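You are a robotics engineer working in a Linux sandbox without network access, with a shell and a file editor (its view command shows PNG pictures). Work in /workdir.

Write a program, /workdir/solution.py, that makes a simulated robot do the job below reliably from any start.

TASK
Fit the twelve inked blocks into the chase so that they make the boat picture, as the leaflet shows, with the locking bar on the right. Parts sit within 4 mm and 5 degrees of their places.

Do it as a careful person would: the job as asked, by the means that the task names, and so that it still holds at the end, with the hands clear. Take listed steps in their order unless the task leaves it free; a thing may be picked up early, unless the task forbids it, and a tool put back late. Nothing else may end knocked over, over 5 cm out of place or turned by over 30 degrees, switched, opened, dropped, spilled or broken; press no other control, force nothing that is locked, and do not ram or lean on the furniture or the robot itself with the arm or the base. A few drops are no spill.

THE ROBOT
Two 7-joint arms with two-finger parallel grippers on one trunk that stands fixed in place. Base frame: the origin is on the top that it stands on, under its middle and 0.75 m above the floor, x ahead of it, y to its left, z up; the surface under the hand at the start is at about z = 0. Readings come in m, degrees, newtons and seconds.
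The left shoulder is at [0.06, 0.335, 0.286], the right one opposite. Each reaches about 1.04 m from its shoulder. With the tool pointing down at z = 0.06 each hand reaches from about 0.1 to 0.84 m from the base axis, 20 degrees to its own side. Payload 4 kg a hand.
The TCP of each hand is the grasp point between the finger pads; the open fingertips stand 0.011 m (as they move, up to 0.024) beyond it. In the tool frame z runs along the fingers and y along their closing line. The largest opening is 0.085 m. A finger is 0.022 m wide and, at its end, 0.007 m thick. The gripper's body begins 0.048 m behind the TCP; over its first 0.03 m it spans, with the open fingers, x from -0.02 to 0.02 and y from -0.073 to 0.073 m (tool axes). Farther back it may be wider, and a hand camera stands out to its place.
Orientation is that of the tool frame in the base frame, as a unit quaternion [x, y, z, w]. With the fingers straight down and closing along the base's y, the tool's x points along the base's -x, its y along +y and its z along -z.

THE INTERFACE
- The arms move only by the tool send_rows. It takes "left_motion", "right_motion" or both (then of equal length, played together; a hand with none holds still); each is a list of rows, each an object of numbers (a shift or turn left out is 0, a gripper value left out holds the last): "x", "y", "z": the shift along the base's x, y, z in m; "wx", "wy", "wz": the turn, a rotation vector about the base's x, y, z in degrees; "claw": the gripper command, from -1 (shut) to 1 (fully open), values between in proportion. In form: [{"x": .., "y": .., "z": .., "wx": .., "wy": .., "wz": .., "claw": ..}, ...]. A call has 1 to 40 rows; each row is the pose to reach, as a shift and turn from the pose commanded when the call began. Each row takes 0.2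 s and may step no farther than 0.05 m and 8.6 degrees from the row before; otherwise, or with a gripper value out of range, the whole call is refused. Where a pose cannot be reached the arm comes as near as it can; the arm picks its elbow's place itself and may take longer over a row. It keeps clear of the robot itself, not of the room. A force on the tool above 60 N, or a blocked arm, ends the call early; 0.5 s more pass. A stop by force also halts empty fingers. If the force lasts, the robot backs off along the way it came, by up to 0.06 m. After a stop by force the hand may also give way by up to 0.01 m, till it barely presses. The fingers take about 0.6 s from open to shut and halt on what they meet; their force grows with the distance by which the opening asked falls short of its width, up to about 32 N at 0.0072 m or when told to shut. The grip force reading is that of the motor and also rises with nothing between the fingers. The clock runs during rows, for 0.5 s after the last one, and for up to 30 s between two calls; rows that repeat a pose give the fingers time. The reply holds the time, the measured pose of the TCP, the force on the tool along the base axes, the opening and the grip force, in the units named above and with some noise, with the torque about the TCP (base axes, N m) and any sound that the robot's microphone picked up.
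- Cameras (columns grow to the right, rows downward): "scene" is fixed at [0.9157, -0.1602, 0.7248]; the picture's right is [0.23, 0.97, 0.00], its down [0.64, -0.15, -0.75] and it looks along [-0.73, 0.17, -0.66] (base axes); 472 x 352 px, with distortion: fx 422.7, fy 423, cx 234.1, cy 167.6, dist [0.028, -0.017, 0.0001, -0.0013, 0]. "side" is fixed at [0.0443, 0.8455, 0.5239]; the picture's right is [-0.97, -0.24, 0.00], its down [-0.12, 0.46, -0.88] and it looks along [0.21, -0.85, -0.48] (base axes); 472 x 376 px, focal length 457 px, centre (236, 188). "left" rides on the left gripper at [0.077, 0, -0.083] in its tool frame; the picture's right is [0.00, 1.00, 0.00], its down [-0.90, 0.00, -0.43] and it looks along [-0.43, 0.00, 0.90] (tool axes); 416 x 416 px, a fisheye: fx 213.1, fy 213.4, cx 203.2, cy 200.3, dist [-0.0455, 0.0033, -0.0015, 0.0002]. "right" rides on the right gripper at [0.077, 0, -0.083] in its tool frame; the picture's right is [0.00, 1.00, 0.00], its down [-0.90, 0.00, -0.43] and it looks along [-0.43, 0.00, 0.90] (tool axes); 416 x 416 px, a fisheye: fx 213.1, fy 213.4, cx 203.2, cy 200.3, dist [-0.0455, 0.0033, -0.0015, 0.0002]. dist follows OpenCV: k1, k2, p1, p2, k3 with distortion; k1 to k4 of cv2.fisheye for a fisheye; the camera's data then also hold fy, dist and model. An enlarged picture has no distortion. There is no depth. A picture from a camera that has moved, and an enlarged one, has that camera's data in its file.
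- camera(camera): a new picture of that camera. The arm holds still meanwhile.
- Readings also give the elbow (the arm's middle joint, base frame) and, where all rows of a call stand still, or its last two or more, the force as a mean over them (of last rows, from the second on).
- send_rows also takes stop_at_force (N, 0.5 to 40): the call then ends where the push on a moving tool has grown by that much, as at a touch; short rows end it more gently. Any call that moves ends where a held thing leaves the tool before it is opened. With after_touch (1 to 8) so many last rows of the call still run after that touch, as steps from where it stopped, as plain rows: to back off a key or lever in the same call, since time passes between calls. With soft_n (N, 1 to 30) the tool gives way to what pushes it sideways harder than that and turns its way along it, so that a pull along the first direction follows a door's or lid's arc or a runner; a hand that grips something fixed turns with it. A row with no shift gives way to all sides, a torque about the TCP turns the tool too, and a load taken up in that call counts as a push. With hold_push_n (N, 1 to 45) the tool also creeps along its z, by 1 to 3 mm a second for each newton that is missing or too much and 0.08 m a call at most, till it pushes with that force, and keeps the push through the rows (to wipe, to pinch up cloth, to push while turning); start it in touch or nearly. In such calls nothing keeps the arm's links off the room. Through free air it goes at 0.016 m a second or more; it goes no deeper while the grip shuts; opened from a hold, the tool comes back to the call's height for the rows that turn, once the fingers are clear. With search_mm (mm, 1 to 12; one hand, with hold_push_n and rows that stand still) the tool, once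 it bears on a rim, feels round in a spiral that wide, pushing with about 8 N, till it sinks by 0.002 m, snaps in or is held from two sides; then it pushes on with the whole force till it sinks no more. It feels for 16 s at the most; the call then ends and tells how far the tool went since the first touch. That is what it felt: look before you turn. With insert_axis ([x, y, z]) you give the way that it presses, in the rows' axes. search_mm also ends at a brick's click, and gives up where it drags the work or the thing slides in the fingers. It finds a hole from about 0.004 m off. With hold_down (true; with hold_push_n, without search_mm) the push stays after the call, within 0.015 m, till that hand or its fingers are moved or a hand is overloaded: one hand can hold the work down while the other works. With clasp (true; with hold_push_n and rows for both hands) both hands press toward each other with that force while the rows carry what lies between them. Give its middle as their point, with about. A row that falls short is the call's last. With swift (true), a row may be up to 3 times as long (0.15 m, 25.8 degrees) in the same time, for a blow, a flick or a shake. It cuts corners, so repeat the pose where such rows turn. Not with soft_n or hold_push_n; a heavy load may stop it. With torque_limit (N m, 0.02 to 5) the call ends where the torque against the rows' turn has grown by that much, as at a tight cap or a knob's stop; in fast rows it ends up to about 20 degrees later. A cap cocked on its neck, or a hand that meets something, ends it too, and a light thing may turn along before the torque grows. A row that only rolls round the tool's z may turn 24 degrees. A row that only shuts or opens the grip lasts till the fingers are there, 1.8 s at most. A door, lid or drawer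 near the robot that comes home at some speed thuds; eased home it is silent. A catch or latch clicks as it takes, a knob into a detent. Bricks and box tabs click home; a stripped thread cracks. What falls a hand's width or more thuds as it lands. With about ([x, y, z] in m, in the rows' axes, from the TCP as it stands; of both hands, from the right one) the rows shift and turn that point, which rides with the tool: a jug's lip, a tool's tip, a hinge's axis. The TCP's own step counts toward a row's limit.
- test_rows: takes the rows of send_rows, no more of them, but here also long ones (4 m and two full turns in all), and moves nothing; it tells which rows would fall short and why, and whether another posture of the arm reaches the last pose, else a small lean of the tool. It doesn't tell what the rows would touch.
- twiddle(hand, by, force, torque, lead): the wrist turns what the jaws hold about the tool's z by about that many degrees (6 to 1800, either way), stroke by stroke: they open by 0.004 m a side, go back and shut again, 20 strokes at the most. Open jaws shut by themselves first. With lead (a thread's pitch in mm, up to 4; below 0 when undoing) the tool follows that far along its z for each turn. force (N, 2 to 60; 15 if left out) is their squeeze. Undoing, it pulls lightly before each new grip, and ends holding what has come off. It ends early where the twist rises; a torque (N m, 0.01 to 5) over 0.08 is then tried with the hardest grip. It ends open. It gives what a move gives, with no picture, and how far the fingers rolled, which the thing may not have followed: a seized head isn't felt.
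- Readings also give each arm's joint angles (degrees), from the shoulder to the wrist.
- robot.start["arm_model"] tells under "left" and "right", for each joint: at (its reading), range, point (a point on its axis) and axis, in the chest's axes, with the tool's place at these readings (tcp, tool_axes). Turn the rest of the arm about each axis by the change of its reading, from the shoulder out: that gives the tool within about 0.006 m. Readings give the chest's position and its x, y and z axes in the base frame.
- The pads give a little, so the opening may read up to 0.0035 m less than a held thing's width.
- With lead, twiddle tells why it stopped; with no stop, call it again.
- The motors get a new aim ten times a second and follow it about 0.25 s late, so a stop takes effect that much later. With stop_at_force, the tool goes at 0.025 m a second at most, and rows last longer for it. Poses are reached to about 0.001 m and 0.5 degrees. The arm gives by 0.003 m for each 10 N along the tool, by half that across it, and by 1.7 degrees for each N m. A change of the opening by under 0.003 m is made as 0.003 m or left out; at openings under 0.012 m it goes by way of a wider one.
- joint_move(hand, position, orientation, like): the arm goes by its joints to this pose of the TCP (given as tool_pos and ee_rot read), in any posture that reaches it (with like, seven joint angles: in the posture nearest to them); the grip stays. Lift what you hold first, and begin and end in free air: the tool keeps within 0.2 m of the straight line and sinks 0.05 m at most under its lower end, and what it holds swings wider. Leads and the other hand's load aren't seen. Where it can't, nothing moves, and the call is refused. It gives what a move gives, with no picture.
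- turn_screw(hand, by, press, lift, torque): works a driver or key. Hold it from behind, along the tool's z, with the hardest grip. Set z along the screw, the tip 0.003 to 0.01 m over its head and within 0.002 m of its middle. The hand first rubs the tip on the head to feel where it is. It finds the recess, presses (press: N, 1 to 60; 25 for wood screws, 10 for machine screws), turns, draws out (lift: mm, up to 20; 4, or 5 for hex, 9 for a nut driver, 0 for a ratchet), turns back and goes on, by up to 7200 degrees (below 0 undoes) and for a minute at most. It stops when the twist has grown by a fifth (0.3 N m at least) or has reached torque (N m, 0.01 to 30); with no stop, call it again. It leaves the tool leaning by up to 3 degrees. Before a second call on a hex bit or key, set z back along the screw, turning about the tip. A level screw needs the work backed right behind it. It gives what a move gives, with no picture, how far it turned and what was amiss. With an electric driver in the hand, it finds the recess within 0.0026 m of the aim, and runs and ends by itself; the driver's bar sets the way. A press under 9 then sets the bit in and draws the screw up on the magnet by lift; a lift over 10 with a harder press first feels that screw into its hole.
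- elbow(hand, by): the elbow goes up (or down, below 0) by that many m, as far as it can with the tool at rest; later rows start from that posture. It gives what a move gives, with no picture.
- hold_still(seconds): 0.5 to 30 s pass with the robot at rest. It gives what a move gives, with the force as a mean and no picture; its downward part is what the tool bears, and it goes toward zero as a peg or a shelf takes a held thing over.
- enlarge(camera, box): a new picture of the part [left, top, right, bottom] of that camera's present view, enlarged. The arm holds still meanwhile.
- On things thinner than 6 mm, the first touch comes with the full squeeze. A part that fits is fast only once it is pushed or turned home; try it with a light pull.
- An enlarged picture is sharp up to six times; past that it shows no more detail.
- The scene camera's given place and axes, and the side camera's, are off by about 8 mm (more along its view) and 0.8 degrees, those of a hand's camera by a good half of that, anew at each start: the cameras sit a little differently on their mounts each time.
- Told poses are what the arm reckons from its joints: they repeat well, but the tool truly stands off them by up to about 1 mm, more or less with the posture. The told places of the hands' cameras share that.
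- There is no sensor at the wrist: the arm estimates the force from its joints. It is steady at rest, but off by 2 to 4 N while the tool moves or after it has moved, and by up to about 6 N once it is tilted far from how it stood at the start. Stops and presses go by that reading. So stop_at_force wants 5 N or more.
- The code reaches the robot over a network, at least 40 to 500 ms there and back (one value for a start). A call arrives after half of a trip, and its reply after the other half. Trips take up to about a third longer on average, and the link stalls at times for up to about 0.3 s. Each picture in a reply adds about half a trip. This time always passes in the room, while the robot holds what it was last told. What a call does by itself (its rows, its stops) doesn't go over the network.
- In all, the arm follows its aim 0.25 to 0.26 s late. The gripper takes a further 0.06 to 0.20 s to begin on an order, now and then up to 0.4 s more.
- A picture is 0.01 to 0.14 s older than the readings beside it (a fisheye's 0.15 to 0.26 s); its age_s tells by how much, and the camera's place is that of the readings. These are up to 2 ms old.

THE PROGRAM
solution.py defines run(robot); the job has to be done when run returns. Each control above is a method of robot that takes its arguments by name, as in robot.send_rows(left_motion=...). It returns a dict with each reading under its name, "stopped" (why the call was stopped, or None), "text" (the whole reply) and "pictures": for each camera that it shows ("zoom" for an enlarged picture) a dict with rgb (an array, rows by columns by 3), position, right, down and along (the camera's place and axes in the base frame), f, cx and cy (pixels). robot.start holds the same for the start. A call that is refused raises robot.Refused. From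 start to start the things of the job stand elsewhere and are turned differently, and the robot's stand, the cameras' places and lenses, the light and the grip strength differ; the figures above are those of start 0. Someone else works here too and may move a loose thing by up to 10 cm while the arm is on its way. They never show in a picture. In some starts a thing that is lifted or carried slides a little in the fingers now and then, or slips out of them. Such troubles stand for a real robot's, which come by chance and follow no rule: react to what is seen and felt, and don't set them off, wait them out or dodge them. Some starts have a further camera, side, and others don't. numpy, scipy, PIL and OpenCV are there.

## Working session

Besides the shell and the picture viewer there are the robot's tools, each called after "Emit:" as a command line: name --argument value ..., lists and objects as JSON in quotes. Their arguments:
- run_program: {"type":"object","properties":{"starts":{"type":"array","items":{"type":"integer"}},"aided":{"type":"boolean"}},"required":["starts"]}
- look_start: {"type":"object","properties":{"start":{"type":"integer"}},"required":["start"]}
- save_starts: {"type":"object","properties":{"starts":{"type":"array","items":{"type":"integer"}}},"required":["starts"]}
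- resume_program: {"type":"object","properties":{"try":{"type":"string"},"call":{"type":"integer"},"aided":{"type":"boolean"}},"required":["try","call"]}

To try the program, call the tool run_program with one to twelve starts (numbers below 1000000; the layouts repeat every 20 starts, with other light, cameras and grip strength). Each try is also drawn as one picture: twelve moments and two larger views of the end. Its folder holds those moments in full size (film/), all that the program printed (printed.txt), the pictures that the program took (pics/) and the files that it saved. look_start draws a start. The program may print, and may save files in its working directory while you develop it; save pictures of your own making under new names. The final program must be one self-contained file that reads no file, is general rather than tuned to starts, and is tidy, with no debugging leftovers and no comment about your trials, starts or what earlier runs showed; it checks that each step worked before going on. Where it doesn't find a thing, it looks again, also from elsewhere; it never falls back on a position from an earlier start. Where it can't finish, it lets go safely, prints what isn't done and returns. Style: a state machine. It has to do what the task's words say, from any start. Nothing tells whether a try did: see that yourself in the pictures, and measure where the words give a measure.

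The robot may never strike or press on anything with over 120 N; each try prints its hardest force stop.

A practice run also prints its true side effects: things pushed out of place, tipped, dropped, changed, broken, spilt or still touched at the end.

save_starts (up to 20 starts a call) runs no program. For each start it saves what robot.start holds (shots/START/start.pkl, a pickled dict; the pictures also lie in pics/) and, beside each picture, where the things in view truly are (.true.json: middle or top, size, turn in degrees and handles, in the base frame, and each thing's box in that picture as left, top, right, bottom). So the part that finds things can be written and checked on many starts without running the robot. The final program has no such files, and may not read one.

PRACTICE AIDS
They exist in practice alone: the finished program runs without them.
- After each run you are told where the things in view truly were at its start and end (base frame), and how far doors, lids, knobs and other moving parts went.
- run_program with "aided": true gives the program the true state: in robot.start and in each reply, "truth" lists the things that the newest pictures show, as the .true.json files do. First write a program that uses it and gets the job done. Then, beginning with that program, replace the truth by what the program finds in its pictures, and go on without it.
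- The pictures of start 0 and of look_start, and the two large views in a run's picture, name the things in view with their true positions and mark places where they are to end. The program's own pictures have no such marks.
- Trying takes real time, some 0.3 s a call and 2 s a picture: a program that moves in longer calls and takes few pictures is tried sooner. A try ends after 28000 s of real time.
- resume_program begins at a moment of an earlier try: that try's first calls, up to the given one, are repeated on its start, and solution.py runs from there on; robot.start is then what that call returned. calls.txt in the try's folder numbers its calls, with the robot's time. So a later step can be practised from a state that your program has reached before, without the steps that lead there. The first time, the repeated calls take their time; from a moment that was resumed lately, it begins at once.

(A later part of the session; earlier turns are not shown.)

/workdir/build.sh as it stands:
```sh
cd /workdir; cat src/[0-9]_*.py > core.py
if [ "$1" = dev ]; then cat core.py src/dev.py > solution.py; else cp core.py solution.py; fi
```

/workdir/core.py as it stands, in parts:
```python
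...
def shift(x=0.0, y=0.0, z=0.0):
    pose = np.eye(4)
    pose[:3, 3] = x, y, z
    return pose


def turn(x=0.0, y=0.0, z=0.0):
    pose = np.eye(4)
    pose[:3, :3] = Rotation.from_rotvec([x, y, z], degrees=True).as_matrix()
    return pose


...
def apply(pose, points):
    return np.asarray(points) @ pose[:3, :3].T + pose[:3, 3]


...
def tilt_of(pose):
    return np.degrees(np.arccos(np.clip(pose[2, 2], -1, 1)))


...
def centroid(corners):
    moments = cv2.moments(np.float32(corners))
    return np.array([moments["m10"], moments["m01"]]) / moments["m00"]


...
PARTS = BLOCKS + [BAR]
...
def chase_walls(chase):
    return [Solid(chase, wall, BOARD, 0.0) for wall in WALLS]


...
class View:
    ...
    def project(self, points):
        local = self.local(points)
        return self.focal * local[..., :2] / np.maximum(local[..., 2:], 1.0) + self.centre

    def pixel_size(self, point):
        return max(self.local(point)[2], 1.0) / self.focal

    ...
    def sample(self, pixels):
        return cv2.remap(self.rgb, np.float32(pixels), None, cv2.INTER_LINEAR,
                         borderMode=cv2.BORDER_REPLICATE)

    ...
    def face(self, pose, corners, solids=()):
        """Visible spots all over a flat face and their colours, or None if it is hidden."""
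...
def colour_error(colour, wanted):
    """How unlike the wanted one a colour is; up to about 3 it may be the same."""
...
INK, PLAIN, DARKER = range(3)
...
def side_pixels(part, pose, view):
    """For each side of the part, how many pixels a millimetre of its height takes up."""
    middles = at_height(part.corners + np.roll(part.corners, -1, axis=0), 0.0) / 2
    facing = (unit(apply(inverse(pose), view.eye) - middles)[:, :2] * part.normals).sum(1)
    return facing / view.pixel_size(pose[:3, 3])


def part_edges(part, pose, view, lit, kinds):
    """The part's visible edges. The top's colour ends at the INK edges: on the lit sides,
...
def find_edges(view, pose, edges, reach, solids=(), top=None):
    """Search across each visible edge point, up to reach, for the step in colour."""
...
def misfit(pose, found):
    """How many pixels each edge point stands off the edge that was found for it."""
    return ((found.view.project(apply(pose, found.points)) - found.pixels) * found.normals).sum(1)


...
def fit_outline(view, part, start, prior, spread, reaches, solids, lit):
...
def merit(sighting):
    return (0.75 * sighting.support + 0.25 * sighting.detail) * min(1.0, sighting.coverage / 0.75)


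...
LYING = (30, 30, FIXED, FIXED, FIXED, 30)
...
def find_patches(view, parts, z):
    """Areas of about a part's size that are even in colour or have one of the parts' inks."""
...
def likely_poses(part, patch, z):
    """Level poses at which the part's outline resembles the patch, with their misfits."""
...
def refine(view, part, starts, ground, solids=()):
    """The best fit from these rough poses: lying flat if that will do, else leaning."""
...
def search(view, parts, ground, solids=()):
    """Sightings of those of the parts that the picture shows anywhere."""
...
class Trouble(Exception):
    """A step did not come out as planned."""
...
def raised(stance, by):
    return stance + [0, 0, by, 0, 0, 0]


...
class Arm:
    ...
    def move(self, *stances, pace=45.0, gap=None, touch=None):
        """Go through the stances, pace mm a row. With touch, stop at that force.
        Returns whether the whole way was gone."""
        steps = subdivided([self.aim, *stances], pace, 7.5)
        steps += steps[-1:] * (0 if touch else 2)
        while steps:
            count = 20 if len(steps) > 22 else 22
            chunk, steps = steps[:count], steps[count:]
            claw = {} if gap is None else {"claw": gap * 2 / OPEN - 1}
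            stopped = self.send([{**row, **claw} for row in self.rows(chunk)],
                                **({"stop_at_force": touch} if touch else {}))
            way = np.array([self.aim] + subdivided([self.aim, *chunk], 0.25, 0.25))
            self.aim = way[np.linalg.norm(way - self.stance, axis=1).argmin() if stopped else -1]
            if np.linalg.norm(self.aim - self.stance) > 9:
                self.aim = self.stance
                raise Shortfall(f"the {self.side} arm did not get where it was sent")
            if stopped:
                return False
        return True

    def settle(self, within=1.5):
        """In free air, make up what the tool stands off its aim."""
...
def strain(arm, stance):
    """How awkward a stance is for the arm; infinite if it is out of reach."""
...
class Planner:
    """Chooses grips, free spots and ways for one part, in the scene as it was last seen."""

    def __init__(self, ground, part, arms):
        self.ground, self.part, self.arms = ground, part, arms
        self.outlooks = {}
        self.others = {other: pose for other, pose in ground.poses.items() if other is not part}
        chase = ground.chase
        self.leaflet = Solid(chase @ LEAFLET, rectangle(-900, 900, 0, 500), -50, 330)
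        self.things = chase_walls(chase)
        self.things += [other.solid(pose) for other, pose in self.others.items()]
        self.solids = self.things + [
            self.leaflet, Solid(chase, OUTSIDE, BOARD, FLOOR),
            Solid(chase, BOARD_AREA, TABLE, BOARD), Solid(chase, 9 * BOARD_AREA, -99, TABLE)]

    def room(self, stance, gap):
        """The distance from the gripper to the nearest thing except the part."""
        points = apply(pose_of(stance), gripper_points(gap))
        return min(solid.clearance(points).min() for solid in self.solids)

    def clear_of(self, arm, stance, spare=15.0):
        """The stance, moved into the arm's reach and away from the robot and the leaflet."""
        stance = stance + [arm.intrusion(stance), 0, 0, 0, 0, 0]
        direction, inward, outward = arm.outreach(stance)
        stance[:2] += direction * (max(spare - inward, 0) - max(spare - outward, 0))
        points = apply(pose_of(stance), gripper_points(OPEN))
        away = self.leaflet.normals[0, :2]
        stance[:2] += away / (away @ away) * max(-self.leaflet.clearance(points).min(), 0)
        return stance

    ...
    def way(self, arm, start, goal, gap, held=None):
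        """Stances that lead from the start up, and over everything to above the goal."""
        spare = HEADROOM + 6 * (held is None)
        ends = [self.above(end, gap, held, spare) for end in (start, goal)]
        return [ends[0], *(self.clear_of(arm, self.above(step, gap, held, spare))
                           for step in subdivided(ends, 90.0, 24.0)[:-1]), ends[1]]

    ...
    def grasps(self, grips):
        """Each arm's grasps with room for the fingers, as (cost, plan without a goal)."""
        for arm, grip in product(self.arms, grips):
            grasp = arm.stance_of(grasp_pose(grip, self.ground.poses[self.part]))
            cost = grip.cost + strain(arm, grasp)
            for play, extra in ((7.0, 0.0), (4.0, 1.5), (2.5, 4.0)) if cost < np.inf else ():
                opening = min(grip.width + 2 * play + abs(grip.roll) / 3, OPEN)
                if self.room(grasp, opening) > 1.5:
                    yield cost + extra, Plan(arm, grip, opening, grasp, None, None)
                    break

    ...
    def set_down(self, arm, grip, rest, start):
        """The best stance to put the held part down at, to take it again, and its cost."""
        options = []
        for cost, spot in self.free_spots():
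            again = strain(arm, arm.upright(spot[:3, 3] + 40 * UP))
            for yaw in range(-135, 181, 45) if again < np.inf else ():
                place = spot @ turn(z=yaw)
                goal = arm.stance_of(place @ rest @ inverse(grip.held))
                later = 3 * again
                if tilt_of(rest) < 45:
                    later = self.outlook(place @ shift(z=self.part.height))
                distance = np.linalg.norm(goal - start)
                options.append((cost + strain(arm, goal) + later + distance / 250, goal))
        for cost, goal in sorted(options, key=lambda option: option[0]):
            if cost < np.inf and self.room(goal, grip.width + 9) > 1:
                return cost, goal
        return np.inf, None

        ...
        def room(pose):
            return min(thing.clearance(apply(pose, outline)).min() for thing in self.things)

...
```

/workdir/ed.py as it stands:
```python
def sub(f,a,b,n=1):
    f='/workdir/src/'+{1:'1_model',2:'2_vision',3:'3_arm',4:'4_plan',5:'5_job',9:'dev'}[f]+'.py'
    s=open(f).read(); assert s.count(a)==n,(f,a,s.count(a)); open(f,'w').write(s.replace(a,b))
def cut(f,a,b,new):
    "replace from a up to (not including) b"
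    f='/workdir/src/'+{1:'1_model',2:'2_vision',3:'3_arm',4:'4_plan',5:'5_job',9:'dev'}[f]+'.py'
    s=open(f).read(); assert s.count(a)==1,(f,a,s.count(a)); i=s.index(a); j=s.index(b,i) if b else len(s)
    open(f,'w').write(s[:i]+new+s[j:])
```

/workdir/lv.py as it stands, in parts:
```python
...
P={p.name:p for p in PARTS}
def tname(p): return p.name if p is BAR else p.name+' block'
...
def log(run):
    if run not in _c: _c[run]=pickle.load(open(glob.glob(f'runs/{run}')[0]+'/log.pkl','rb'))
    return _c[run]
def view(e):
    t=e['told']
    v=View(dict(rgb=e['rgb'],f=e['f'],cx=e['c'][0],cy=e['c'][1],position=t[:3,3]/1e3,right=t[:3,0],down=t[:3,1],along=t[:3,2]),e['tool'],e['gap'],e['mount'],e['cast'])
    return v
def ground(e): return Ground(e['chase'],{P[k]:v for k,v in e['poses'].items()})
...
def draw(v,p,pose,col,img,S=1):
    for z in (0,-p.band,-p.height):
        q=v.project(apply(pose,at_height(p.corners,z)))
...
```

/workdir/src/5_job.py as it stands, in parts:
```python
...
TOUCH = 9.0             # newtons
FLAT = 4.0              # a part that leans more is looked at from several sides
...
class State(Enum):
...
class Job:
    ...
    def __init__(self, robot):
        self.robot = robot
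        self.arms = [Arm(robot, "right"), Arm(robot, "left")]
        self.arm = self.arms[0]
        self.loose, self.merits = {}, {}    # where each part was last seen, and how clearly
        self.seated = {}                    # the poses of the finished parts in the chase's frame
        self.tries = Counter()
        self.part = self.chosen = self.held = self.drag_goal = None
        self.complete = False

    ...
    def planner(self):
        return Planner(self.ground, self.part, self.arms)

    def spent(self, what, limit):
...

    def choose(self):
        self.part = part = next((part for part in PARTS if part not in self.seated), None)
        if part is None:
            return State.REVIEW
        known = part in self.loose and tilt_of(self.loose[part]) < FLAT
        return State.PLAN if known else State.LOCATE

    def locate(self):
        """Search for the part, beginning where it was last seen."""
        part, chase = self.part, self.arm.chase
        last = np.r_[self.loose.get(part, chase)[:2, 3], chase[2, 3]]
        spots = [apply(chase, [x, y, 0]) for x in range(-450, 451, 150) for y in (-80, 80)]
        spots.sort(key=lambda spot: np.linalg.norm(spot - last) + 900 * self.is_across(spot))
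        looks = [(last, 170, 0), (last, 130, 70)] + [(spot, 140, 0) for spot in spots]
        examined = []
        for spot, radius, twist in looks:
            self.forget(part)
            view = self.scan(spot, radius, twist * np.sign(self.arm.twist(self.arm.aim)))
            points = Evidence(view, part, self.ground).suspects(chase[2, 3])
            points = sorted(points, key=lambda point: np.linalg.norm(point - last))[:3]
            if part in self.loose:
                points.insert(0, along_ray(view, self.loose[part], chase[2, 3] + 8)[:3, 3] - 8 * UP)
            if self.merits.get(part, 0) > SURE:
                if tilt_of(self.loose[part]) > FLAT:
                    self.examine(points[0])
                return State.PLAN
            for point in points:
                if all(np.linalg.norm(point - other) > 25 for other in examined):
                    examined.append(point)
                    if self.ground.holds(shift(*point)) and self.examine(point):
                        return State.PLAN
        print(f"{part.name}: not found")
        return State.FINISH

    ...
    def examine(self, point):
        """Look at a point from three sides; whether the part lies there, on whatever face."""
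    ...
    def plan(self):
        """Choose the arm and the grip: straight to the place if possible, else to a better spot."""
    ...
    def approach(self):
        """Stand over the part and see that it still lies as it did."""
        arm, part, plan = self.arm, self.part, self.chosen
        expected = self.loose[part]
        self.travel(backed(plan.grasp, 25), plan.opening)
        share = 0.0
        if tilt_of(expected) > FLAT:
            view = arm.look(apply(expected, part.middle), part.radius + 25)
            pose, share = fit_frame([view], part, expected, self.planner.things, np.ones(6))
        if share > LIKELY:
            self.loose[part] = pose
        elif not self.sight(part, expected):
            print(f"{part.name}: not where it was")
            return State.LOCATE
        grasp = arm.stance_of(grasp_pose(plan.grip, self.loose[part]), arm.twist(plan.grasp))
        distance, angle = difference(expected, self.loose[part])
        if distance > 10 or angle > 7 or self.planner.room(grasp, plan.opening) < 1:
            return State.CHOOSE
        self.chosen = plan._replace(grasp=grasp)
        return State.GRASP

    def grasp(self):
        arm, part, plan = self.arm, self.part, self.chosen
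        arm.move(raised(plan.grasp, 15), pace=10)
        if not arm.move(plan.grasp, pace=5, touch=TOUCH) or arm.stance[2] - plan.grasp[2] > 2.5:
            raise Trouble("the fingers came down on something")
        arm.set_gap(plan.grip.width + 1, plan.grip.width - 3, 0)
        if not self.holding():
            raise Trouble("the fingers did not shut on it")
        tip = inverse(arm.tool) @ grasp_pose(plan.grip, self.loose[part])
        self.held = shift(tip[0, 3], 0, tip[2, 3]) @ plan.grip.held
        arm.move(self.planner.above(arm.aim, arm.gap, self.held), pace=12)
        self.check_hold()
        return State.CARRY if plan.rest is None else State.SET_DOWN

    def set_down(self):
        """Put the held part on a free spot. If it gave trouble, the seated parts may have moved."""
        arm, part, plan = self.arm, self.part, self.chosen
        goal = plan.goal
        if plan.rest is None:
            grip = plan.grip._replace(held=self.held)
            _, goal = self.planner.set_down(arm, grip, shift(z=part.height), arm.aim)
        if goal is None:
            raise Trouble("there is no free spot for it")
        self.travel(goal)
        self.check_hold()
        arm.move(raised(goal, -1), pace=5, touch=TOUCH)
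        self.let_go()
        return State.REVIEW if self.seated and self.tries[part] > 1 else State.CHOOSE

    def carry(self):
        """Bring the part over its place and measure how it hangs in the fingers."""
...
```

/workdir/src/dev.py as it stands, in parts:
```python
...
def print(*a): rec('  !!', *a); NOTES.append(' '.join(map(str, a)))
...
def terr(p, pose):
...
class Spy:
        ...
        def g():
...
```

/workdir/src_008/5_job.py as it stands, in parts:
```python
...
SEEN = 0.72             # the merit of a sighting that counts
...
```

```bash
cd /workdir && cat > t20.py <<'E'
from lv import *
e=log('013_start42')[7]; v=view(e); g=ground(e); p=P['dawn sky']; t=e['truth'][tname(p)]
pose=shift(*np.array(t['centre'])*1e3)@turn(z=t['yaw'])@shift(*-(p.corners.min(0)+p.corners.max(0))/2,p.height/2)
f=v.face(pose,p.corners); c=np.median(f.colours,0); print(c,p.colour,colour_error(c,p.colour),np.median(v.sample(v.project(apply(pose,f.spots))[None])[0],0),v.cast)
print(merit(refine(v,p,[pose],g)))
for pa in find_patches(v,PARTS,g.board+22):
    if np.linalg.norm(centroid(pa.hull)-pose[:2,3])<20: print(pa.colour,colour_error(pa.colour,p.colour),[round(x[0],1) for x in likely_poses(p,pa,g.board+22)])
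print({q.name:merit(s) for q,s in search(v,PARTS,g,chase_walls(e['chase'])).items()})
E
python t20.py
```

```text
[0.47 0.09 5.27] [0.46 0.08 5.1 ] 0.5944789654530744 [248.02 152.3  171.76] [0.   0.02 0.  ]
0.5467941541908672
[0.47 0.09 5.27] 0.5855119840653863 [np.float64(0.5)]
[0.47 0.09 5.27] 0.5699801445614779 [np.float64(1.5)]
[0.47 0.09 5.27] 0.5699801445614779 [np.float64(1.4)]
[0.47 0.09 5.27] 0.5699801445614779 [np.float64(1.0)]
{'sea': np.float64(0.9952198063464013), 'hill': np.float64(0.882790601617369), 'topsail': np.float64(0.9892381976202478), 'gull': np.float64(0.9602011340951951)}
```

```bash
cd /workdir && cat >> t20.py <<'E'
s=refine(v,p,[pose],g); print(s[1:], terr(e,p,s.pose), v.pixel_size(pose[:3,3]), side_pixels(p,s.pose,v))
for lit in [(),(0,),(1,),(2,),(3,)]:
    s2=fit_outline(v,p,pose,pose,LYING,(6,3,1.5,.8),(),lit); print(lit,s2[1:],terr(e,p,s2.pose))
top=v.face(s.pose,p.corners); fo=find_edges(v,s.pose,part_edges(p,s.pose,v,(),(INK,)),1.0,(),top)
print(np.c_[fo.lines,fo.weights,misfit(s.pose,fo)].T)
S=8; img=big(v,S); draw(v,p,s.pose,(0,255,255),img,S); c=np.int32(v.project(pose[:3,3])*S)
cv2.imwrite('v/m.png',img[max(c[1]-450,0):c[1]+450,max(c[0]-450,0):c[0]+450,::-1])
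E
python t20.py | tail -22
```

```text
[0.47 0.09 5.27] [0.46 0.08 5.1 ] 0.5944789654530744 [248.02 152.3  171.76] [0.   0.02 0.  ]
0.5467941541908672
[0.47 0.09 5.27] 0.5855119840653863 [np.float64(0.5)]
[0.47 0.09 5.27] 0.5699801445614779 [np.float64(1.5)]
[0.47 0.09 5.27] 0.5699801445614779 [np.float64(1.4)]
[0.47 0.09 5.27] 0.5699801445614779 [np.float64(1.0)]
{'sea': np.float64(0.9952198063464013), 'hill': np.float64(0.882790601617369), 'topsail': np.float64(0.9892381976202478), 'gull': np.float64(0.9602011340951951)}
(np.float64(0.5519489219842446), 1.0, np.float64(0.5313298508107348)) [ 0.59  1.02 -0.06  0.29  0.  ] 0.7881438901710077 [-0.25 -0.27  0.06  0.1 ]
() (np.float64(0.5615278382055353), 1.0, np.float64(0.5548153024925416)) [0.62 0.96 0.   0.51 0.  ]
(0,) (np.float64(0.48604075429702254), 1.0, np.float64(0.5413628086544546)) [-0.69 -0.85  0.   -0.24  0.  ]
(1,) (np.float64(0.5596490023978749), 1.0, np.float64(0.5617167267095176)) [0.78 0.94 0.   0.63 0.  ]
(2,) (np.float64(0.6118794949736343), 1.0, np.float64(0.5420030391829901)) [0.42 0.68 0.   1.34 0.  ]
(3,) (np.float64(0.5791930030078266), 1.0, np.float64(0.45916806821608275)) [ 0.08  0.91  0.   -0.09  0.  ]
[[ 0.    0.    0.    0.    0.    0.    0.    0.    0.    0.    1.    1.    1.    1.    1.    1.    1.    1.    1.    1.    1.    1.    1.    1.    1.    1.    2.    2.    2.    2.    2.    2.
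   2.    2.    2.    2.    2.    2.    2.    2.    3.    3.    3.    3.    3.    3.    3.    3.    3.    3.    3.    3.    3.    3.    3.  ]
 [ 1.    1.    1.    1.    1.    1.    1.    1.    1.    1.    1.    1.    1.    1.    1.    1.    1.    1.    1.    0.    0.    0.    0.    0.    0.    0.    1.    1.    1.    1.    1.    1.
   1.    1.    1.    1.    1.    1.    1.    1.    1.    1.    1.    1.    1.    1.    1.    1.    1.    1.    1.    1.    1.    1.    1.  ]
 [-0.02 -0.04 -0.09 -0.17 -0.26 -0.31 -0.38 -0.34 -0.29 -0.4  -1.86 -1.94 -2.01 -2.03 -2.1  -2.16 -2.18 -2.22 -2.25  1.5   1.5   1.5   2.5   2.5   2.41  1.5   0.01 -0.95 -1.17 -1.34 -1.42 -1.45
  -1.35 -1.34 -0.88 -1.4  -1.58 -1.72 -0.44 -0.09  0.3   0.18  0.15  0.24  0.08 -0.18 -0.28 -0.13 -0.31 -0.42 -0.4  -0.31 -0.18 -0.14  1.24]]
```

View /workdir/v/m.png

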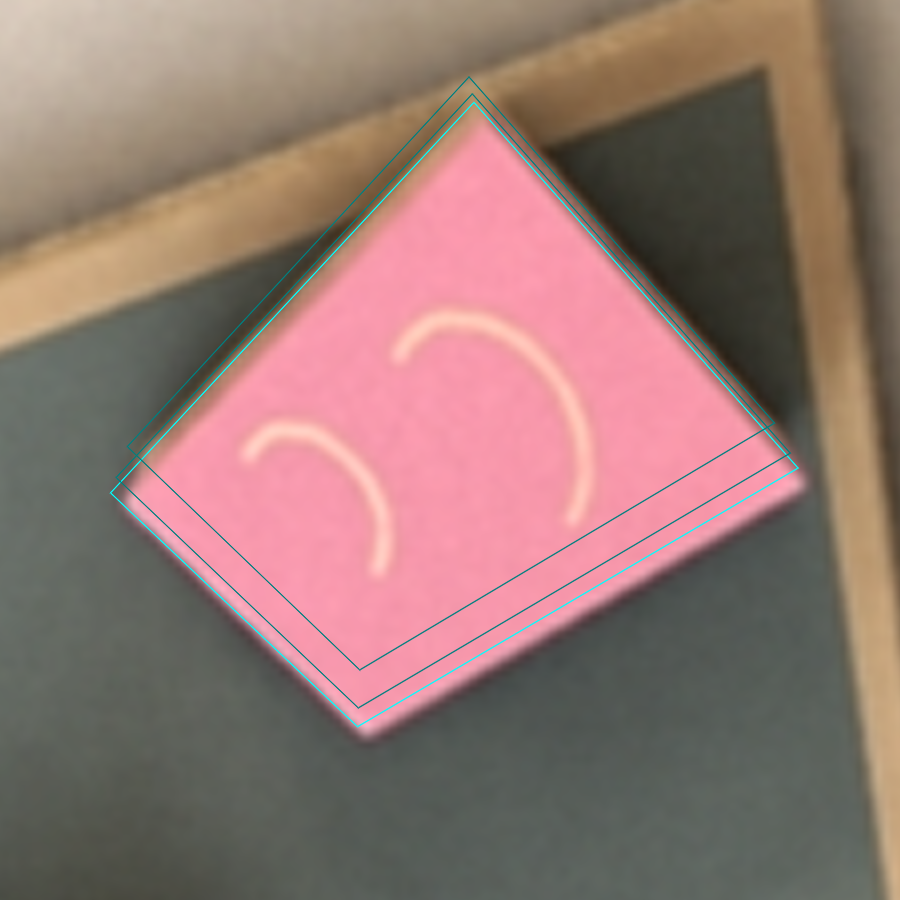

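```bash
cd /workdir && cat > t21.py <<'E'
from lv import *
import os,re
n=0
for d in sorted(glob.glob('runs/0*/log.pkl')):
    run=d.split('/')[1]
    if run<'008': continue
    L=log(run); e=next((e for e in L if e['state'] in('approach','locate')),None)
    if e is None or not e['truth']: continue
    line=[l for l in open(f'runs/{run}/dev.txt') if 'survey' in l and 'CHOOSE' in l][0]
    m=dict(re.findall(r'(\w+):([\d.]+)',line)); out=[]; n+=1
    for p in PARTS:
        if p.name not in e['poses']: out.append(p.name+' MISSING'); continue
        r=terr(e,p,e['poses'][p.name]); mm=float(m.get(p.name[:4].strip(),-1))
        if np.linalg.norm(r[:3])>5 or abs(r[3])>8 or abs(r[4])>8 or mm<.86: out.append(f'{p.name} {mm} {r.round(0)}')
    if out: print(run,' | '.join(out))
    _c=None; import lv; lv._c.clear()
print(n)
E
python t21.py
```

```text
008_start21 wake 0.97 [-2.  0. -6. -0. -0.]
008_start22 jib 0.84 [ 0.  2. -0.  1.  0.]
008_start24 gull 0.95 [-6. -2. -8.  0. -0.]
008_start25 hill 0.85 [-1.  0. -0. -0.  0.] | locking bar 1.0 [ 2. -1. -5.  0.  9.]
008_start27 hull 0.85 [-1.  1.  0.  0.  0.] | headland 0.97 [-4. -3. -5. -0.  0.] | jib 0.85 [-1. -1.  0.  0.  0.]
008_start32 locking bar 0.89 [-2. -2. 25.  0.  7.]
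008_start35 hull 0.82 [ 1.  0. -0. -0.  0.] | headland 0.95 [4. 5. 6. 1. 1.] | gull MISSING | locking bar 0.89 [ 35. 274.  -2.  14.  50.]
008_start36 sea 0.89 [ 73. -43.   0.   1.   0.] | sail 0.65 [ 153. -324.    5.  162.  -17.] | hill 0.78 [ 1. -1.  0. -0.  0.]
008_start38 dawn sky 0.82 [-1.  1. -0. -0.  0.] | gull MISSING | sun 0.83 [-0.  0. -0.  1.  0.]
009_start0 headland 0.96 [-6. -3. -7. -1. -0.] | dawn sky 0.72 [-0. -0.  0.  1.  0.]
009_start1 wake 0.98 [-2.  3. -5. -1. -1.] | locking bar 0.78 [-1. 10. -0. -0.  0.]
009_start11 hill 0.85 [ 1. -1. -0. -0.  0.]
009_start2 dawn sky MISSING
009_start3 hull 0.82 [-0.  0. -0.  0.  0.] | wake 0.75 [-1. -1. -0. -0.  0.]
009_start6 gull 0.92 [-2. -0. -5. -0.  0.]
009_start9 headland 0.82 [ 2. -1.  0.  1.  0.] | locking bar 0.81 [-1.  7. -0. -0.  0.]
010_start11 hull 0.81 [ 2.  1. -0. -0.  0.]
010_start13 hull 0.73 [-0.  1.  0. -0.  0.] | gull 0.98 [-4.  0. -4.  0.  0.]
010_start24 wake 0.85 [ 0.  1.  0. -1.  0.] | jib 0.85 [-1. -0.  0. -0.  0.] | gull 0.94 [-5. -1. -7. -1. -0.]
010_start3 hull 0.81 [-0.  0. -0.  0.  0.] | wake 0.74 [-1. -1. -0. -0.  0.]
010_start30 hull 0.82 [-0. -1. -0. -0.  0.]
010_start35 gull 1.0 [-4.  0. -4. -0. -0.]
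010_start36 sail 0.97 [-3.  0. -4. -0.  1.]
010_start37 wake 0.96 [-3.  2. -6. -1.  0.] | dawn sky 0.82 [-1. -0. -0. -0.  0.]
010_start38 gull 0.97 [-6.  2. -5. -0. -1.] | sun 0.83 [ 0. -1. -0.  0.  0.] | locking bar 1.0 [-1. -3. 11. -0.  1.]
011_start12 hull 0.82 [ 0.  1. -0. -0.  0.] | dawn sky 0.81 [-0.  1.  0. -1.  0.] | gull 0.98 [-4.  1. -4.  0. -1.] | locking bar MISSING
011_start14 sea 0.99 [-54.  81.  -0.  -1.   0.] | headland 0.96 [-3.  3. -6.  0. -1.] | locking bar 0.97 [  4.  -1. -12.  -0.   0.]
011_start15 headland 0.94 [5. 5. 7. 1. 3.]
011_start17 hull 0.81 [ 0. -2. -0.  0.  0.] | wake 0.96 [-1.  1. -5. -0.  0.]
011_start37 wake 0.96 [-2.  2. -5.  0.  0.] | dawn sky 0.81 [-1.  0. -0. -0.  0.]
011_start38 gull 0.97 [-7.  2. -6. -0. -1.] | sun 0.84 [ 0. -0. -0.  1.  0.] | locking bar 1.0 [-1. -2. 10. -0.  1.]
011_start4 sea 0.74 [-0.  1. -0.  0.  0.] | dawn sky 0.8 [ 1. -0. -0. -1.  0.] | gull 0.95 [-6. -3. -8. -1. -1.]
011_start7 dawn sky 0.84 [ 0.  0. -0.  0.  0.]
013_start42 dawn sky MISSING
40
```

```bash
cd /workdir && python - <<'E'
from ed import *
sub(4,'''    """Chooses grips, free spots and ways for one part, in the scene as it was last seen."""

    def __init__(self, ground, part, arms):
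        self.ground, self.part, self.arms = ground, part, arms
''','''    """Chooses grips, free spots and ways for one part, in the scene as it was last seen.
    It shuns the failed stances, at which something turned out to be in the way."""

    def __init__(self, ground, part, arms, failed=()):
        self.ground, self.part, self.arms, self.failed = ground, part, arms, failed
''')
sub(4,'''    def clear_of(self''','''    def failures(self, stance):
        return sum(np.linalg.norm(stance - other) < 15 for other in self.failed)

    def obstructed(self, stance):
        return any(np.linalg.norm((stance - other)[:2]) < 60 for other in self.failed)

    def clear_of(self''')
sub(4,'''            cost = grip.cost + strain(arm, grasp)
''','''            cost = grip.cost + strain(arm, grasp) + 5 * self.failures(grasp)
''')
sub(4,'''                distance = np.linalg.norm(goal - start)
                options.append((cost + strain(arm, goal) + later + distance / 250, goal))
''','''                way = np.linalg.norm(goal - start) / 250 + 10 * self.obstructed(goal)
                options.append((cost + strain(arm, goal) + later + way, goal))
''')
sub(5,'''        self.tries = Counter()
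''','''        self.tries, self.sought, self.failed = Counter(), set(), []
''')
sub(5,'''        return Planner(self.ground, self.part, self.arms)
''','''        return Planner(self.ground, self.part, self.arms, self.failed)

    @property
    def due(self):
        return next((part for part in PARTS if part not in self.seated), None)
''')
cut(5,'''    def choose(self):''','''        last = np.r_[''','''    def choose(self):
        """Take the parts in their order, but first find any that might lie in the way unseen."""
        unseen = [part for part in PARTS if self.merits.get(part, 0) < SEEN]
        self.part = part = next((part for part in unseen if part not in self.sought), self.due)
        if part is None:
            return State.REVIEW
        return State.LOCATE if part in unseen or tilt_of(self.loose[part]) > FLAT else State.PLAN

    def locate(self):
        self.sought.add(self.part)
        found = self.seek(self.part)
        if not found:
            print(f"{self.part.name}: not found")
        if self.part is not self.due:
            return State.CHOOSE
        return State.PLAN if found else State.FINISH

    def seek(self, part):
        """Search for the part, beginning where it was last seen; whether it was found."""
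        chase = self.arm.chase
''')
sub(5,'''                    self.examine(points[0])
                return State.PLAN
''','''                    self.examine(points[0])
                return True
''')
sub(5,'''                        return State.PLAN
        print(f"{part.name}: not found")
        return State.FINISH
''','''                        return True
        return False
''')
sub(5,'''        if distance > 10 or angle > 7 or self.planner.room(grasp, plan.opening) < 1:
            return State.CHOOSE
''','''        if distance > 10 or angle > 7:
            return State.CHOOSE
        if self.planner.room(grasp, plan.opening) < 1:
            self.failed.append(grasp)
            return State.PLAN
''')
sub(5,'''            raise Trouble("the fingers came down on something")
''','''            self.failed.append(plan.grasp)
            raise Trouble("the fingers came down on something")
''')
sub(5,'''            raise Trouble("the fingers did not shut on it")
''','''            self.failed.append(plan.grasp)
            raise Trouble("the fingers did not shut on it")
''')
sub(5,'''        if goal is None:
            raise Trouble("there is no free spot''','''        elif self.planner.obstructed(goal):
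            _, goal = self.planner.set_down(arm, plan.grip, plan.rest, arm.aim)
        if goal is None:
            raise Trouble("there is no free spot''')
sub(5,'''        arm.move(raised(goal, -1), pace=5, touch=TOUCH)
''','''        arm.move(raised(goal, -1), pace=5, touch=TOUCH)
        if arm.stance[2] - goal[2] > 12:
            self.failed.append(goal)
            raise Trouble("it came down on something")
''')
E
sh build.sh; python lint.py | grep -v 'unused def'; grep -n 'merits' src/5_job.py
```

```text
undefined set()
36:        self.loose, self.merits = {}, {}    # where each part was last seen, and how clearly
127:            if merit(sighting) > min(self.merits.get(part, 0), SURE):
128:                self.loose[part], self.merits[part] = sighting.pose, merit(sighting)
141:            self.loose[part], self.merits[part] = best.pose, merit(best)
240:        unseen = [part for part in PARTS if self.merits.get(part, 0) < SEEN]
270:            if self.merits.get(part, 0) > SURE:
282:        self.merits.pop(part, None)
294:            self.loose[part], self.merits[part] = pose, SURE
```

```bash
cd /workdir && python - <<'E'
from ed import *
sub(5,'''        unseen = [part for part in PARTS if self.merits.get(part, 0) < SEEN]
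''','''        unseen = [part for part in PARTS
                  if part not in self.seated and self.merits.get(part, 0) < SEEN]
''')
sub(5,'''        self.tries, self.sought, self.failed = Counter(), set(), []
''','''        self.sought = set()                 # the parts that have been searched for
        self.failed = []                    # the stances at which something was in the way
        self.tries = Counter()
''')
E
sh build.sh dev; python -c "import solution"
```

```text
(no output)
```

Emit:
run_program --starts '[42,35,38,2,12,36]' --aided true

```text
start 42: the program ran to its end; ended at 865 s after 409 calls; force stops 0; side effects: none; picture: runs/014_start42/film.png
truly, at the start (base frame, m): hull block middle [0.34, 0.299, 0.023], turned -82.0 degrees; sea block middle [0.304, -0.349, 0.023], turned 103.0 degrees; wake block middle [0.249, 0.325, 0.023], turned 80.0 degrees; dawn sky block middle [0.363, -0.428, 0.023], turned -147.0 degrees; headland block middle [0.112, -0.207, 0.021], turned 17.0 degrees; jib block middle [0.27, 0.183, 0.023], turned -162.0 degrees; locking bar middle [0.349, -0.064, 0.022], turned 180.0 degrees; sail block middle [0.164, 0.154, 0.023], turned -105.0 degrees; hill block middle [0.35, -0.227, 0.023], turned -108.0 degrees; cloud block middle [0.167, 0.28, 0.023], turned -10.0 degrees; topsail block middle [0.249, -0.22, 0.023], turned -170.0 degrees; sun block middle [0.37, 0.085, 0.023], turned 176.0 degrees; gull block middle [0.159, -0.432, 0.023], turned 132.0 degrees; woodcut leaflet middle [0.525, 0.065, 0.133], turned -87.0 degrees; woodcut board middle [0.255, -0.03, 0.006], turned -90.0 degrees; printing chase middle [0.225, -0.03, 0.019], turned -90.0 degrees
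truly, at the end (base frame, m): hull block middle [0.177, -0.019, 0.027], turned -90.0 degrees; sea block middle [0.177, 0.042, 0.027], turned -90.0 degrees; wake block middle [0.177, -0.081, 0.027], turned -90.0 degrees; dawn sky block middle [0.269, 0.012, 0.027], turned -90.0 degrees; headland block middle [0.223, 0.037, 0.027], turned -90.0 degrees; jib block middle [0.222, 0.003, 0.027], turned -90.0 degrees; locking bar middle [0.225, -0.119, 0.026], turned -90.0 degrees; sail block middle [0.222, -0.045, 0.027], turned -90.0 degrees; hill block middle [0.222, -0.079, 0.027], turned -90.0 degrees; cloud block middle [0.269, 0.048, 0.027], turned -90.0 degrees; topsail block middle [0.269, -0.021, 0.027], turned -90.0 degrees; sun block middle [0.27, -0.089, 0.027], turned -90.0 degrees; gull block middle [0.269, -0.051, 0.027], turned -89.0 degrees; napkin middle [0.512, 0.377, 0.018], its own corners [[0.548, 0.411, 0.001], [0.592, 0.328, 0.001], [0.517, 0.45, 0.001], [0.477, 0.47, 0.001]], 22% lying open
0 notes; ['All parts are in the chase.'] real 970

start 35: the program ran to its end; ended at 708 s after 375 calls; force stops 0; side effects: none; picture: runs/014_start35/film.png
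truly, at the start (base frame, m): hull block middle [0.394, 0.373, 0.023], turned -126.0 degrees; sea block middle [0.295, -0.316, 0.023], turned -11.0 degrees; wake block middle [0.299, 0.375, 0.023], turned 80.0 degrees; dawn sky block middle [0.405, -0.27, 0.023], turned -123.0 degrees; headland block middle [0.167, -0.203, 0.023], turned 13.0 degrees; jib block middle [0.298, 0.225, 0.023], turned -70.0 degrees; locking bar middle [0.395, -0.035, 0.022], turned 179.0 degrees; sail block middle [0.214, 0.204, 0.023], turned -105.0 degrees; hill block middle [0.388, -0.169, 0.023], turned -75.0 degrees; cloud block middle [0.217, 0.33, 0.023], turned -10.0 degrees; topsail block middle [0.31, -0.162, 0.023], turned -63.0 degrees; sun block middle [0.428, 0.142, 0.023], turned 80.0 degrees; gull block middle [0.16, -0.344, 0.02], turned -112.0 degrees; woodcut leaflet middle [0.589, 0.02, 0.133], turned -89.0 degrees; napkin middle [0.562, 0.427, 0.018], its own corners [[0.598, 0.461, 0.001], [0.642, 0.378, 0.001], [0.567, 0.5, 0.001], [0.527, 0.52, 0.001]], 22% lying open; woodcut board middle [0.305, 0.02, 0.006], turned -90.0 degrees
truly, at the end (base frame, m): hull block middle [0.227, 0.031, 0.027], turned -90.0 degrees; sea block middle [0.227, 0.092, 0.027], turned -90.0 degrees; wake block middle [0.227, -0.03, 0.027], turned -90.0 degrees; dawn sky block middle [0.32, 0.061, 0.027], turned -90.0 degrees; headland block middle [0.273, 0.087, 0.027], turned -90.0 degrees; jib block middle [0.273, 0.053, 0.027], turned -90.0 degrees; locking bar middle [0.274, -0.07, 0.026], turned 90.0 degrees; sail block middle [0.273, 0.005, 0.027], turned -90.0 degrees; hill block middle [0.273, -0.029, 0.027], turned -90.0 degrees; cloud block middle [0.319, 0.097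, 0.027], turned -90.0 degrees; topsail block middle [0.319, 0.028, 0.027], turned -90.0 degrees; sun block middle [0.32, -0.039, 0.027], turned -90.0 degrees; gull block middle [0.32, -0.001, 0.027], turned -90.0 degrees; napkin middle [0.562, 0.427, 0.018], its own corners [[0.598, 0.461, 0.001], [0.642, 0.378, 0.001], [0.567, 0.5, 0.001], [0.527, 0.52, 0.001]], 22% lying open
0 notes; ['All parts are in the chase.'] real 806

start 38: the program ran to its end; ended at 688 s after 378 calls; force stops 0; side effects: none; picture: runs/014_start38/film.png
truly, at the start (base frame, m): hull block middle [0.39, 0.349, 0.023], turned -82.0 degrees; sea block middle [0.303, -0.361, 0.023], turned 158.0 degrees; wake block middle [0.306, 0.363, 0.023], turned -138.0 degrees; dawn sky block middle [0.389, -0.313, 0.023], turned -120.0 degrees; headland block middle [0.134, -0.17, 0.011], turned 109.0 degrees; jib block middle [0.298, 0.225, 0.023], turned -70.0 degrees; locking bar middle [0.405, 0.02, 0.022], turned 0.0 degrees; sail block middle [0.214, 0.204, 0.023], turned -105.0 degrees; hill block middle [0.421, -0.129, 0.023], turned -66.0 degrees; cloud block middle [0.217, 0.33, 0.023], turned -10.0 degrees; topsail block middle [0.299, -0.17, 0.023], turned -170.0 degrees; sun block middle [0.407, 0.156, 0.023], turned 145.0 degrees; gull block middle [0.162, -0.308, 0.021], turned -175.0 degrees; woodcut leaflet middle [0.585, -0.063, 0.133], turned -93.0 degrees; woodcut board middle [0.305, 0.02, 0.006], turned -90.0 degrees; napkin middle [0.562, 0.427, 0.018], its own corners [[0.598, 0.461, 0.001], [0.642, 0.378, 0.001], [0.567, 0.5, 0.001], [0.527, 0.52, 0.001]], 22% lying open
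truly, at the end (base frame, m): hull block middle [0.227, 0.031, 0.027], turned -90.0 degrees; sea block middle [0.227, 0.092, 0.027], turned -90.0 degrees; wake block middle [0.227, -0.03, 0.027], turned -90.0 degrees; dawn sky block middle [0.321, 0.061, 0.027], turned -90.0 degrees; headland block middle [0.273, 0.087, 0.027], turned -90.0 degrees; jib block middle [0.273, 0.053, 0.027], turned -90.0 degrees; locking bar middle [0.274, -0.068, 0.026], turned 90.0 degrees; sail block middle [0.273, 0.005, 0.027], turned -90.0 degrees; hill block middle [0.273, -0.029, 0.027], turned -90.0 degrees; cloud block middle [0.32, 0.098, 0.027], turned -90.0 degrees; topsail block middle [0.319, 0.029, 0.027], turned -90.0 degrees; sun block middle [0.321, -0.039, 0.027], turned -90.0 degrees; gull block middle [0.32, -0.001, 0.027], turned -90.0 degrees; napkin middle [0.562, 0.427, 0.018], its own corners [[0.598, 0.461, 0.001], [0.642, 0.378, 0.001], [0.567, 0.5, 0.001], [0.527, 0.52, 0.001]], 22% lying open
1 notes; ['All parts are in the chase.'] real 788

start 2: the program ran to its end; ended at 979 s after 430 calls; force stops 0; side effects: none; picture: runs/014_start2/film.png
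truly, at the start (base frame, m): hull block middle [0.34, 0.299, 0.023], turned -82.0 degrees; sea block middle [0.304, -0.349, 0.023], turned 103.0 degrees; wake block middle [0.249, 0.325, 0.023], turned 80.0 degrees; dawn sky block middle [0.363, -0.428, 0.023], turned -147.0 degrees; headland block middle [0.112, -0.207, 0.021], turned 17.0 degrees; jib block middle [0.27, 0.183, 0.023], turned -162.0 degrees; locking bar middle [0.349, -0.064, 0.022], turned 180.0 degrees; sail block middle [0.164, 0.154, 0.023], turned -105.0 degrees; hill block middle [0.35, -0.227, 0.023], turned -108.0 degrees; cloud block middle [0.167, 0.28, 0.023], turned -10.0 degrees; topsail block middle [0.249, -0.22, 0.023], turned -170.0 degrees; sun block middle [0.37, 0.085, 0.023], turned 176.0 degrees; gull block middle [0.159, -0.432, 0.023], turned 132.0 degrees; woodcut leaflet middle [0.525, 0.065, 0.133], turned -87.0 degrees; napkin middle [0.512, 0.377, 0.018], its own corners [[0.548, 0.411, 0.001], [0.592, 0.328, 0.001], [0.517, 0.45, 0.001], [0.477, 0.47, 0.001]], 22% lying open; woodcut board middle [0.255, -0.03, 0.006], turned -90.0 degrees
truly, at the end (base frame, m): hull block middle [0.177, -0.019, 0.027], turned -90.0 degrees; sea block middle [0.177, 0.042, 0.027], turned -90.0 degrees; wake block middle [0.177, -0.08, 0.027], turned -90.0 degrees; dawn sky block middle [0.269, 0.012, 0.027], turned -90.0 degrees; headland block middle [0.223, 0.037, 0.027], turned -90.0 degrees; jib block middle [0.223, 0.003, 0.027], turned -90.0 degrees; locking bar middle [0.225, -0.119, 0.026], turned 90.0 degrees; sail block middle [0.223, -0.045, 0.027], turned -90.0 degrees; hill block middle [0.223, -0.079, 0.027], turned -90.0 degrees; cloud block middle [0.27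, 0.048, 0.027], turned -90.0 degrees; topsail block middle [0.269, -0.021, 0.027], turned -90.0 degrees; sun block middle [0.27, -0.089, 0.027], turned -90.0 degrees; gull block middle [0.269, -0.051, 0.027], turned -90.0 degrees; napkin middle [0.512, 0.377, 0.018], its own corners [[0.548, 0.411, 0.001], [0.592, 0.328, 0.001], [0.517, 0.45, 0.001], [0.477, 0.47, 0.001]], 22% lying open
2 notes; ['All parts are in the chase.'] real 1065

start 12: the program ran to its end; ended at 890 s after 431 calls; force stops 0; side effects: none; picture: runs/014_start12/film.png
truly, at the start (base frame, m): hull block middle [0.39, 0.349, 0.023], turned -82.0 degrees; sea block middle [0.307, -0.279, 0.023], turned 82.0 degrees; wake block middle [0.299, 0.375, 0.023], turned 80.0 degrees; dawn sky block middle [0.401, -0.344, 0.023], turned 63.0 degrees; headland block middle [0.136, -0.178, 0.011], turned 61.0 degrees; jib block middle [0.298, 0.225, 0.023], turned -70.0 degrees; locking bar middle [0.439, 0.032, 0.022], turned 4.0 degrees; sail block middle [0.213, 0.204, 0.023], turned -105.0 degrees; hill block middle [0.405, -0.189, 0.023], turned -63.0 degrees; cloud block middle [0.217, 0.33, 0.023], turned -10.0 degrees; topsail block middle [0.3, -0.156, 0.023], turned 123.0 degrees; sun block middle [0.417, 0.188, 0.023], turned -25.0 degrees; gull block middle [0.164, -0.271, 0.022], turned 53.0 degrees; woodcut leaflet middle [0.579, -0.005, 0.133], turned -91.0 degrees; napkin middle [0.562, 0.427, 0.018], its own corners [[0.598, 0.461, 0.001], [0.642, 0.378, 0.001], [0.567, 0.5, 0.001], [0.527, 0.52, 0.001]], 22% lying open; woodcut board middle [0.305, 0.02, 0.006], turned -90.0 degrees
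truly, at the end (base frame, m): hull block middle [0.227, 0.031, 0.027], turned -90.0 degrees; sea block middle [0.227, 0.092, 0.027], turned -90.0 degrees; wake block middle [0.227, -0.03, 0.027], turned -90.0 degrees; dawn sky block middle [0.32, 0.063, 0.027], turned -90.0 degrees; headland block middle [0.273, 0.087, 0.027], turned -90.0 degrees; jib block middle [0.273, 0.053, 0.027], turned -90.0 degrees; locking bar middle [0.275, -0.07, 0.026], turned 90.0 degrees; sail block middle [0.273, 0.005, 0.027], turned -90.0 degrees; hill block middle [0.273, -0.029, 0.027], turned -90.0 degrees; cloud block middle [0.32, 0.099, 0.027], turned -90.0 degrees; topsail block middle [0.32, 0.03, 0.027], turned -90.0 degrees; sun block middle [0.32, -0.041, 0.027], turned -90.0 degrees; gull block middle [0.32, 0.0, 0.027], turned -90.0 degrees; napkin middle [0.562, 0.427, 0.018], its own corners [[0.598, 0.461, 0.001], [0.642, 0.378, 0.001], [0.567, 0.5, 0.001], [0.527, 0.52, 0.001]], 22% lying open
0 notes; ['All parts are in the chase.'] real 1007

start 36: the program ran to its end; ended at 737 s after 365 calls; force stops 0; side effects: none; picture: runs/014_start36/film.png
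truly, at the start (base frame, m): hull block middle [0.378, 0.407, 0.023], turned -8.0 degrees; sea block middle [0.302, -0.234, 0.023], turned -65.0 degrees; wake block middle [0.307, 0.505, 0.023], turned 84.0 degrees; dawn sky block middle [0.39, -0.278, 0.023], turned -103.0 degrees; headland block middle [0.198, -0.101, 0.023], turned 131.0 degrees; jib block middle [0.298, 0.325, 0.023], turned -70.0 degrees; locking bar middle [0.405, 0.12, 0.022], turned 0.0 degrees; sail block middle [0.143, 0.255, 0.018], turned 28.0 degrees; hill block middle [0.388, -0.069, 0.023], turned -75.0 degrees; cloud block middle [0.217, 0.43, 0.023], turned -10.0 degrees; topsail block middle [0.299, -0.07, 0.023], turned -170.0 degrees; sun block middle [0.387, 0.339, 0.023], turned 176.0 degrees; gull block middle [0.131, -0.246, 0.011], turned 22.0 degrees; printing chase middle [0.275, 0.12, 0.019], turned -90.0 degrees; woodcut board middle [0.305, 0.12, 0.006], turned -90.0 degrees; woodcut leaflet middle [0.558, 0.164, 0.133], turned -91.0 degrees
truly, at the end (base frame, m): hull block middle [0.227, 0.131, 0.027], turned -90.0 degrees; sea block middle [0.227, 0.192, 0.027], turned -90.0 degrees; wake block middle [0.227, 0.07, 0.027], turned -90.0 degrees; dawn sky block middle [0.32, 0.161, 0.027], turned -90.0 degrees; headland block middle [0.273, 0.187, 0.027], turned -90.0 degrees; jib block middle [0.273, 0.153, 0.027], turned -90.0 degrees; locking bar middle [0.274, 0.032, 0.026], turned 90.0 degrees; sail block middle [0.273, 0.105, 0.027], turned -90.0 degrees; hill block middle [0.272, 0.071, 0.027], turned -90.0 degrees; cloud block middle [0.319, 0.197, 0.027], turned -90.0 degrees; topsail block middle [0.319, 0.128, 0.027], turned -90.0 degrees; sun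 block middle [0.32, 0.06, 0.027], turned -90.0 degrees; gull block middle [0.32, 0.099, 0.027], turned -90.0 degrees; napkin middle [0.562, 0.527, 0.018], its own corners [[0.598, 0.561, 0.001], [0.642, 0.478, 0.001], [0.567, 0.6, 0.001], [0.527, 0.62, 0.001]], 22% lying open
0 notes; ['All parts are in the chase.'] real 823
```

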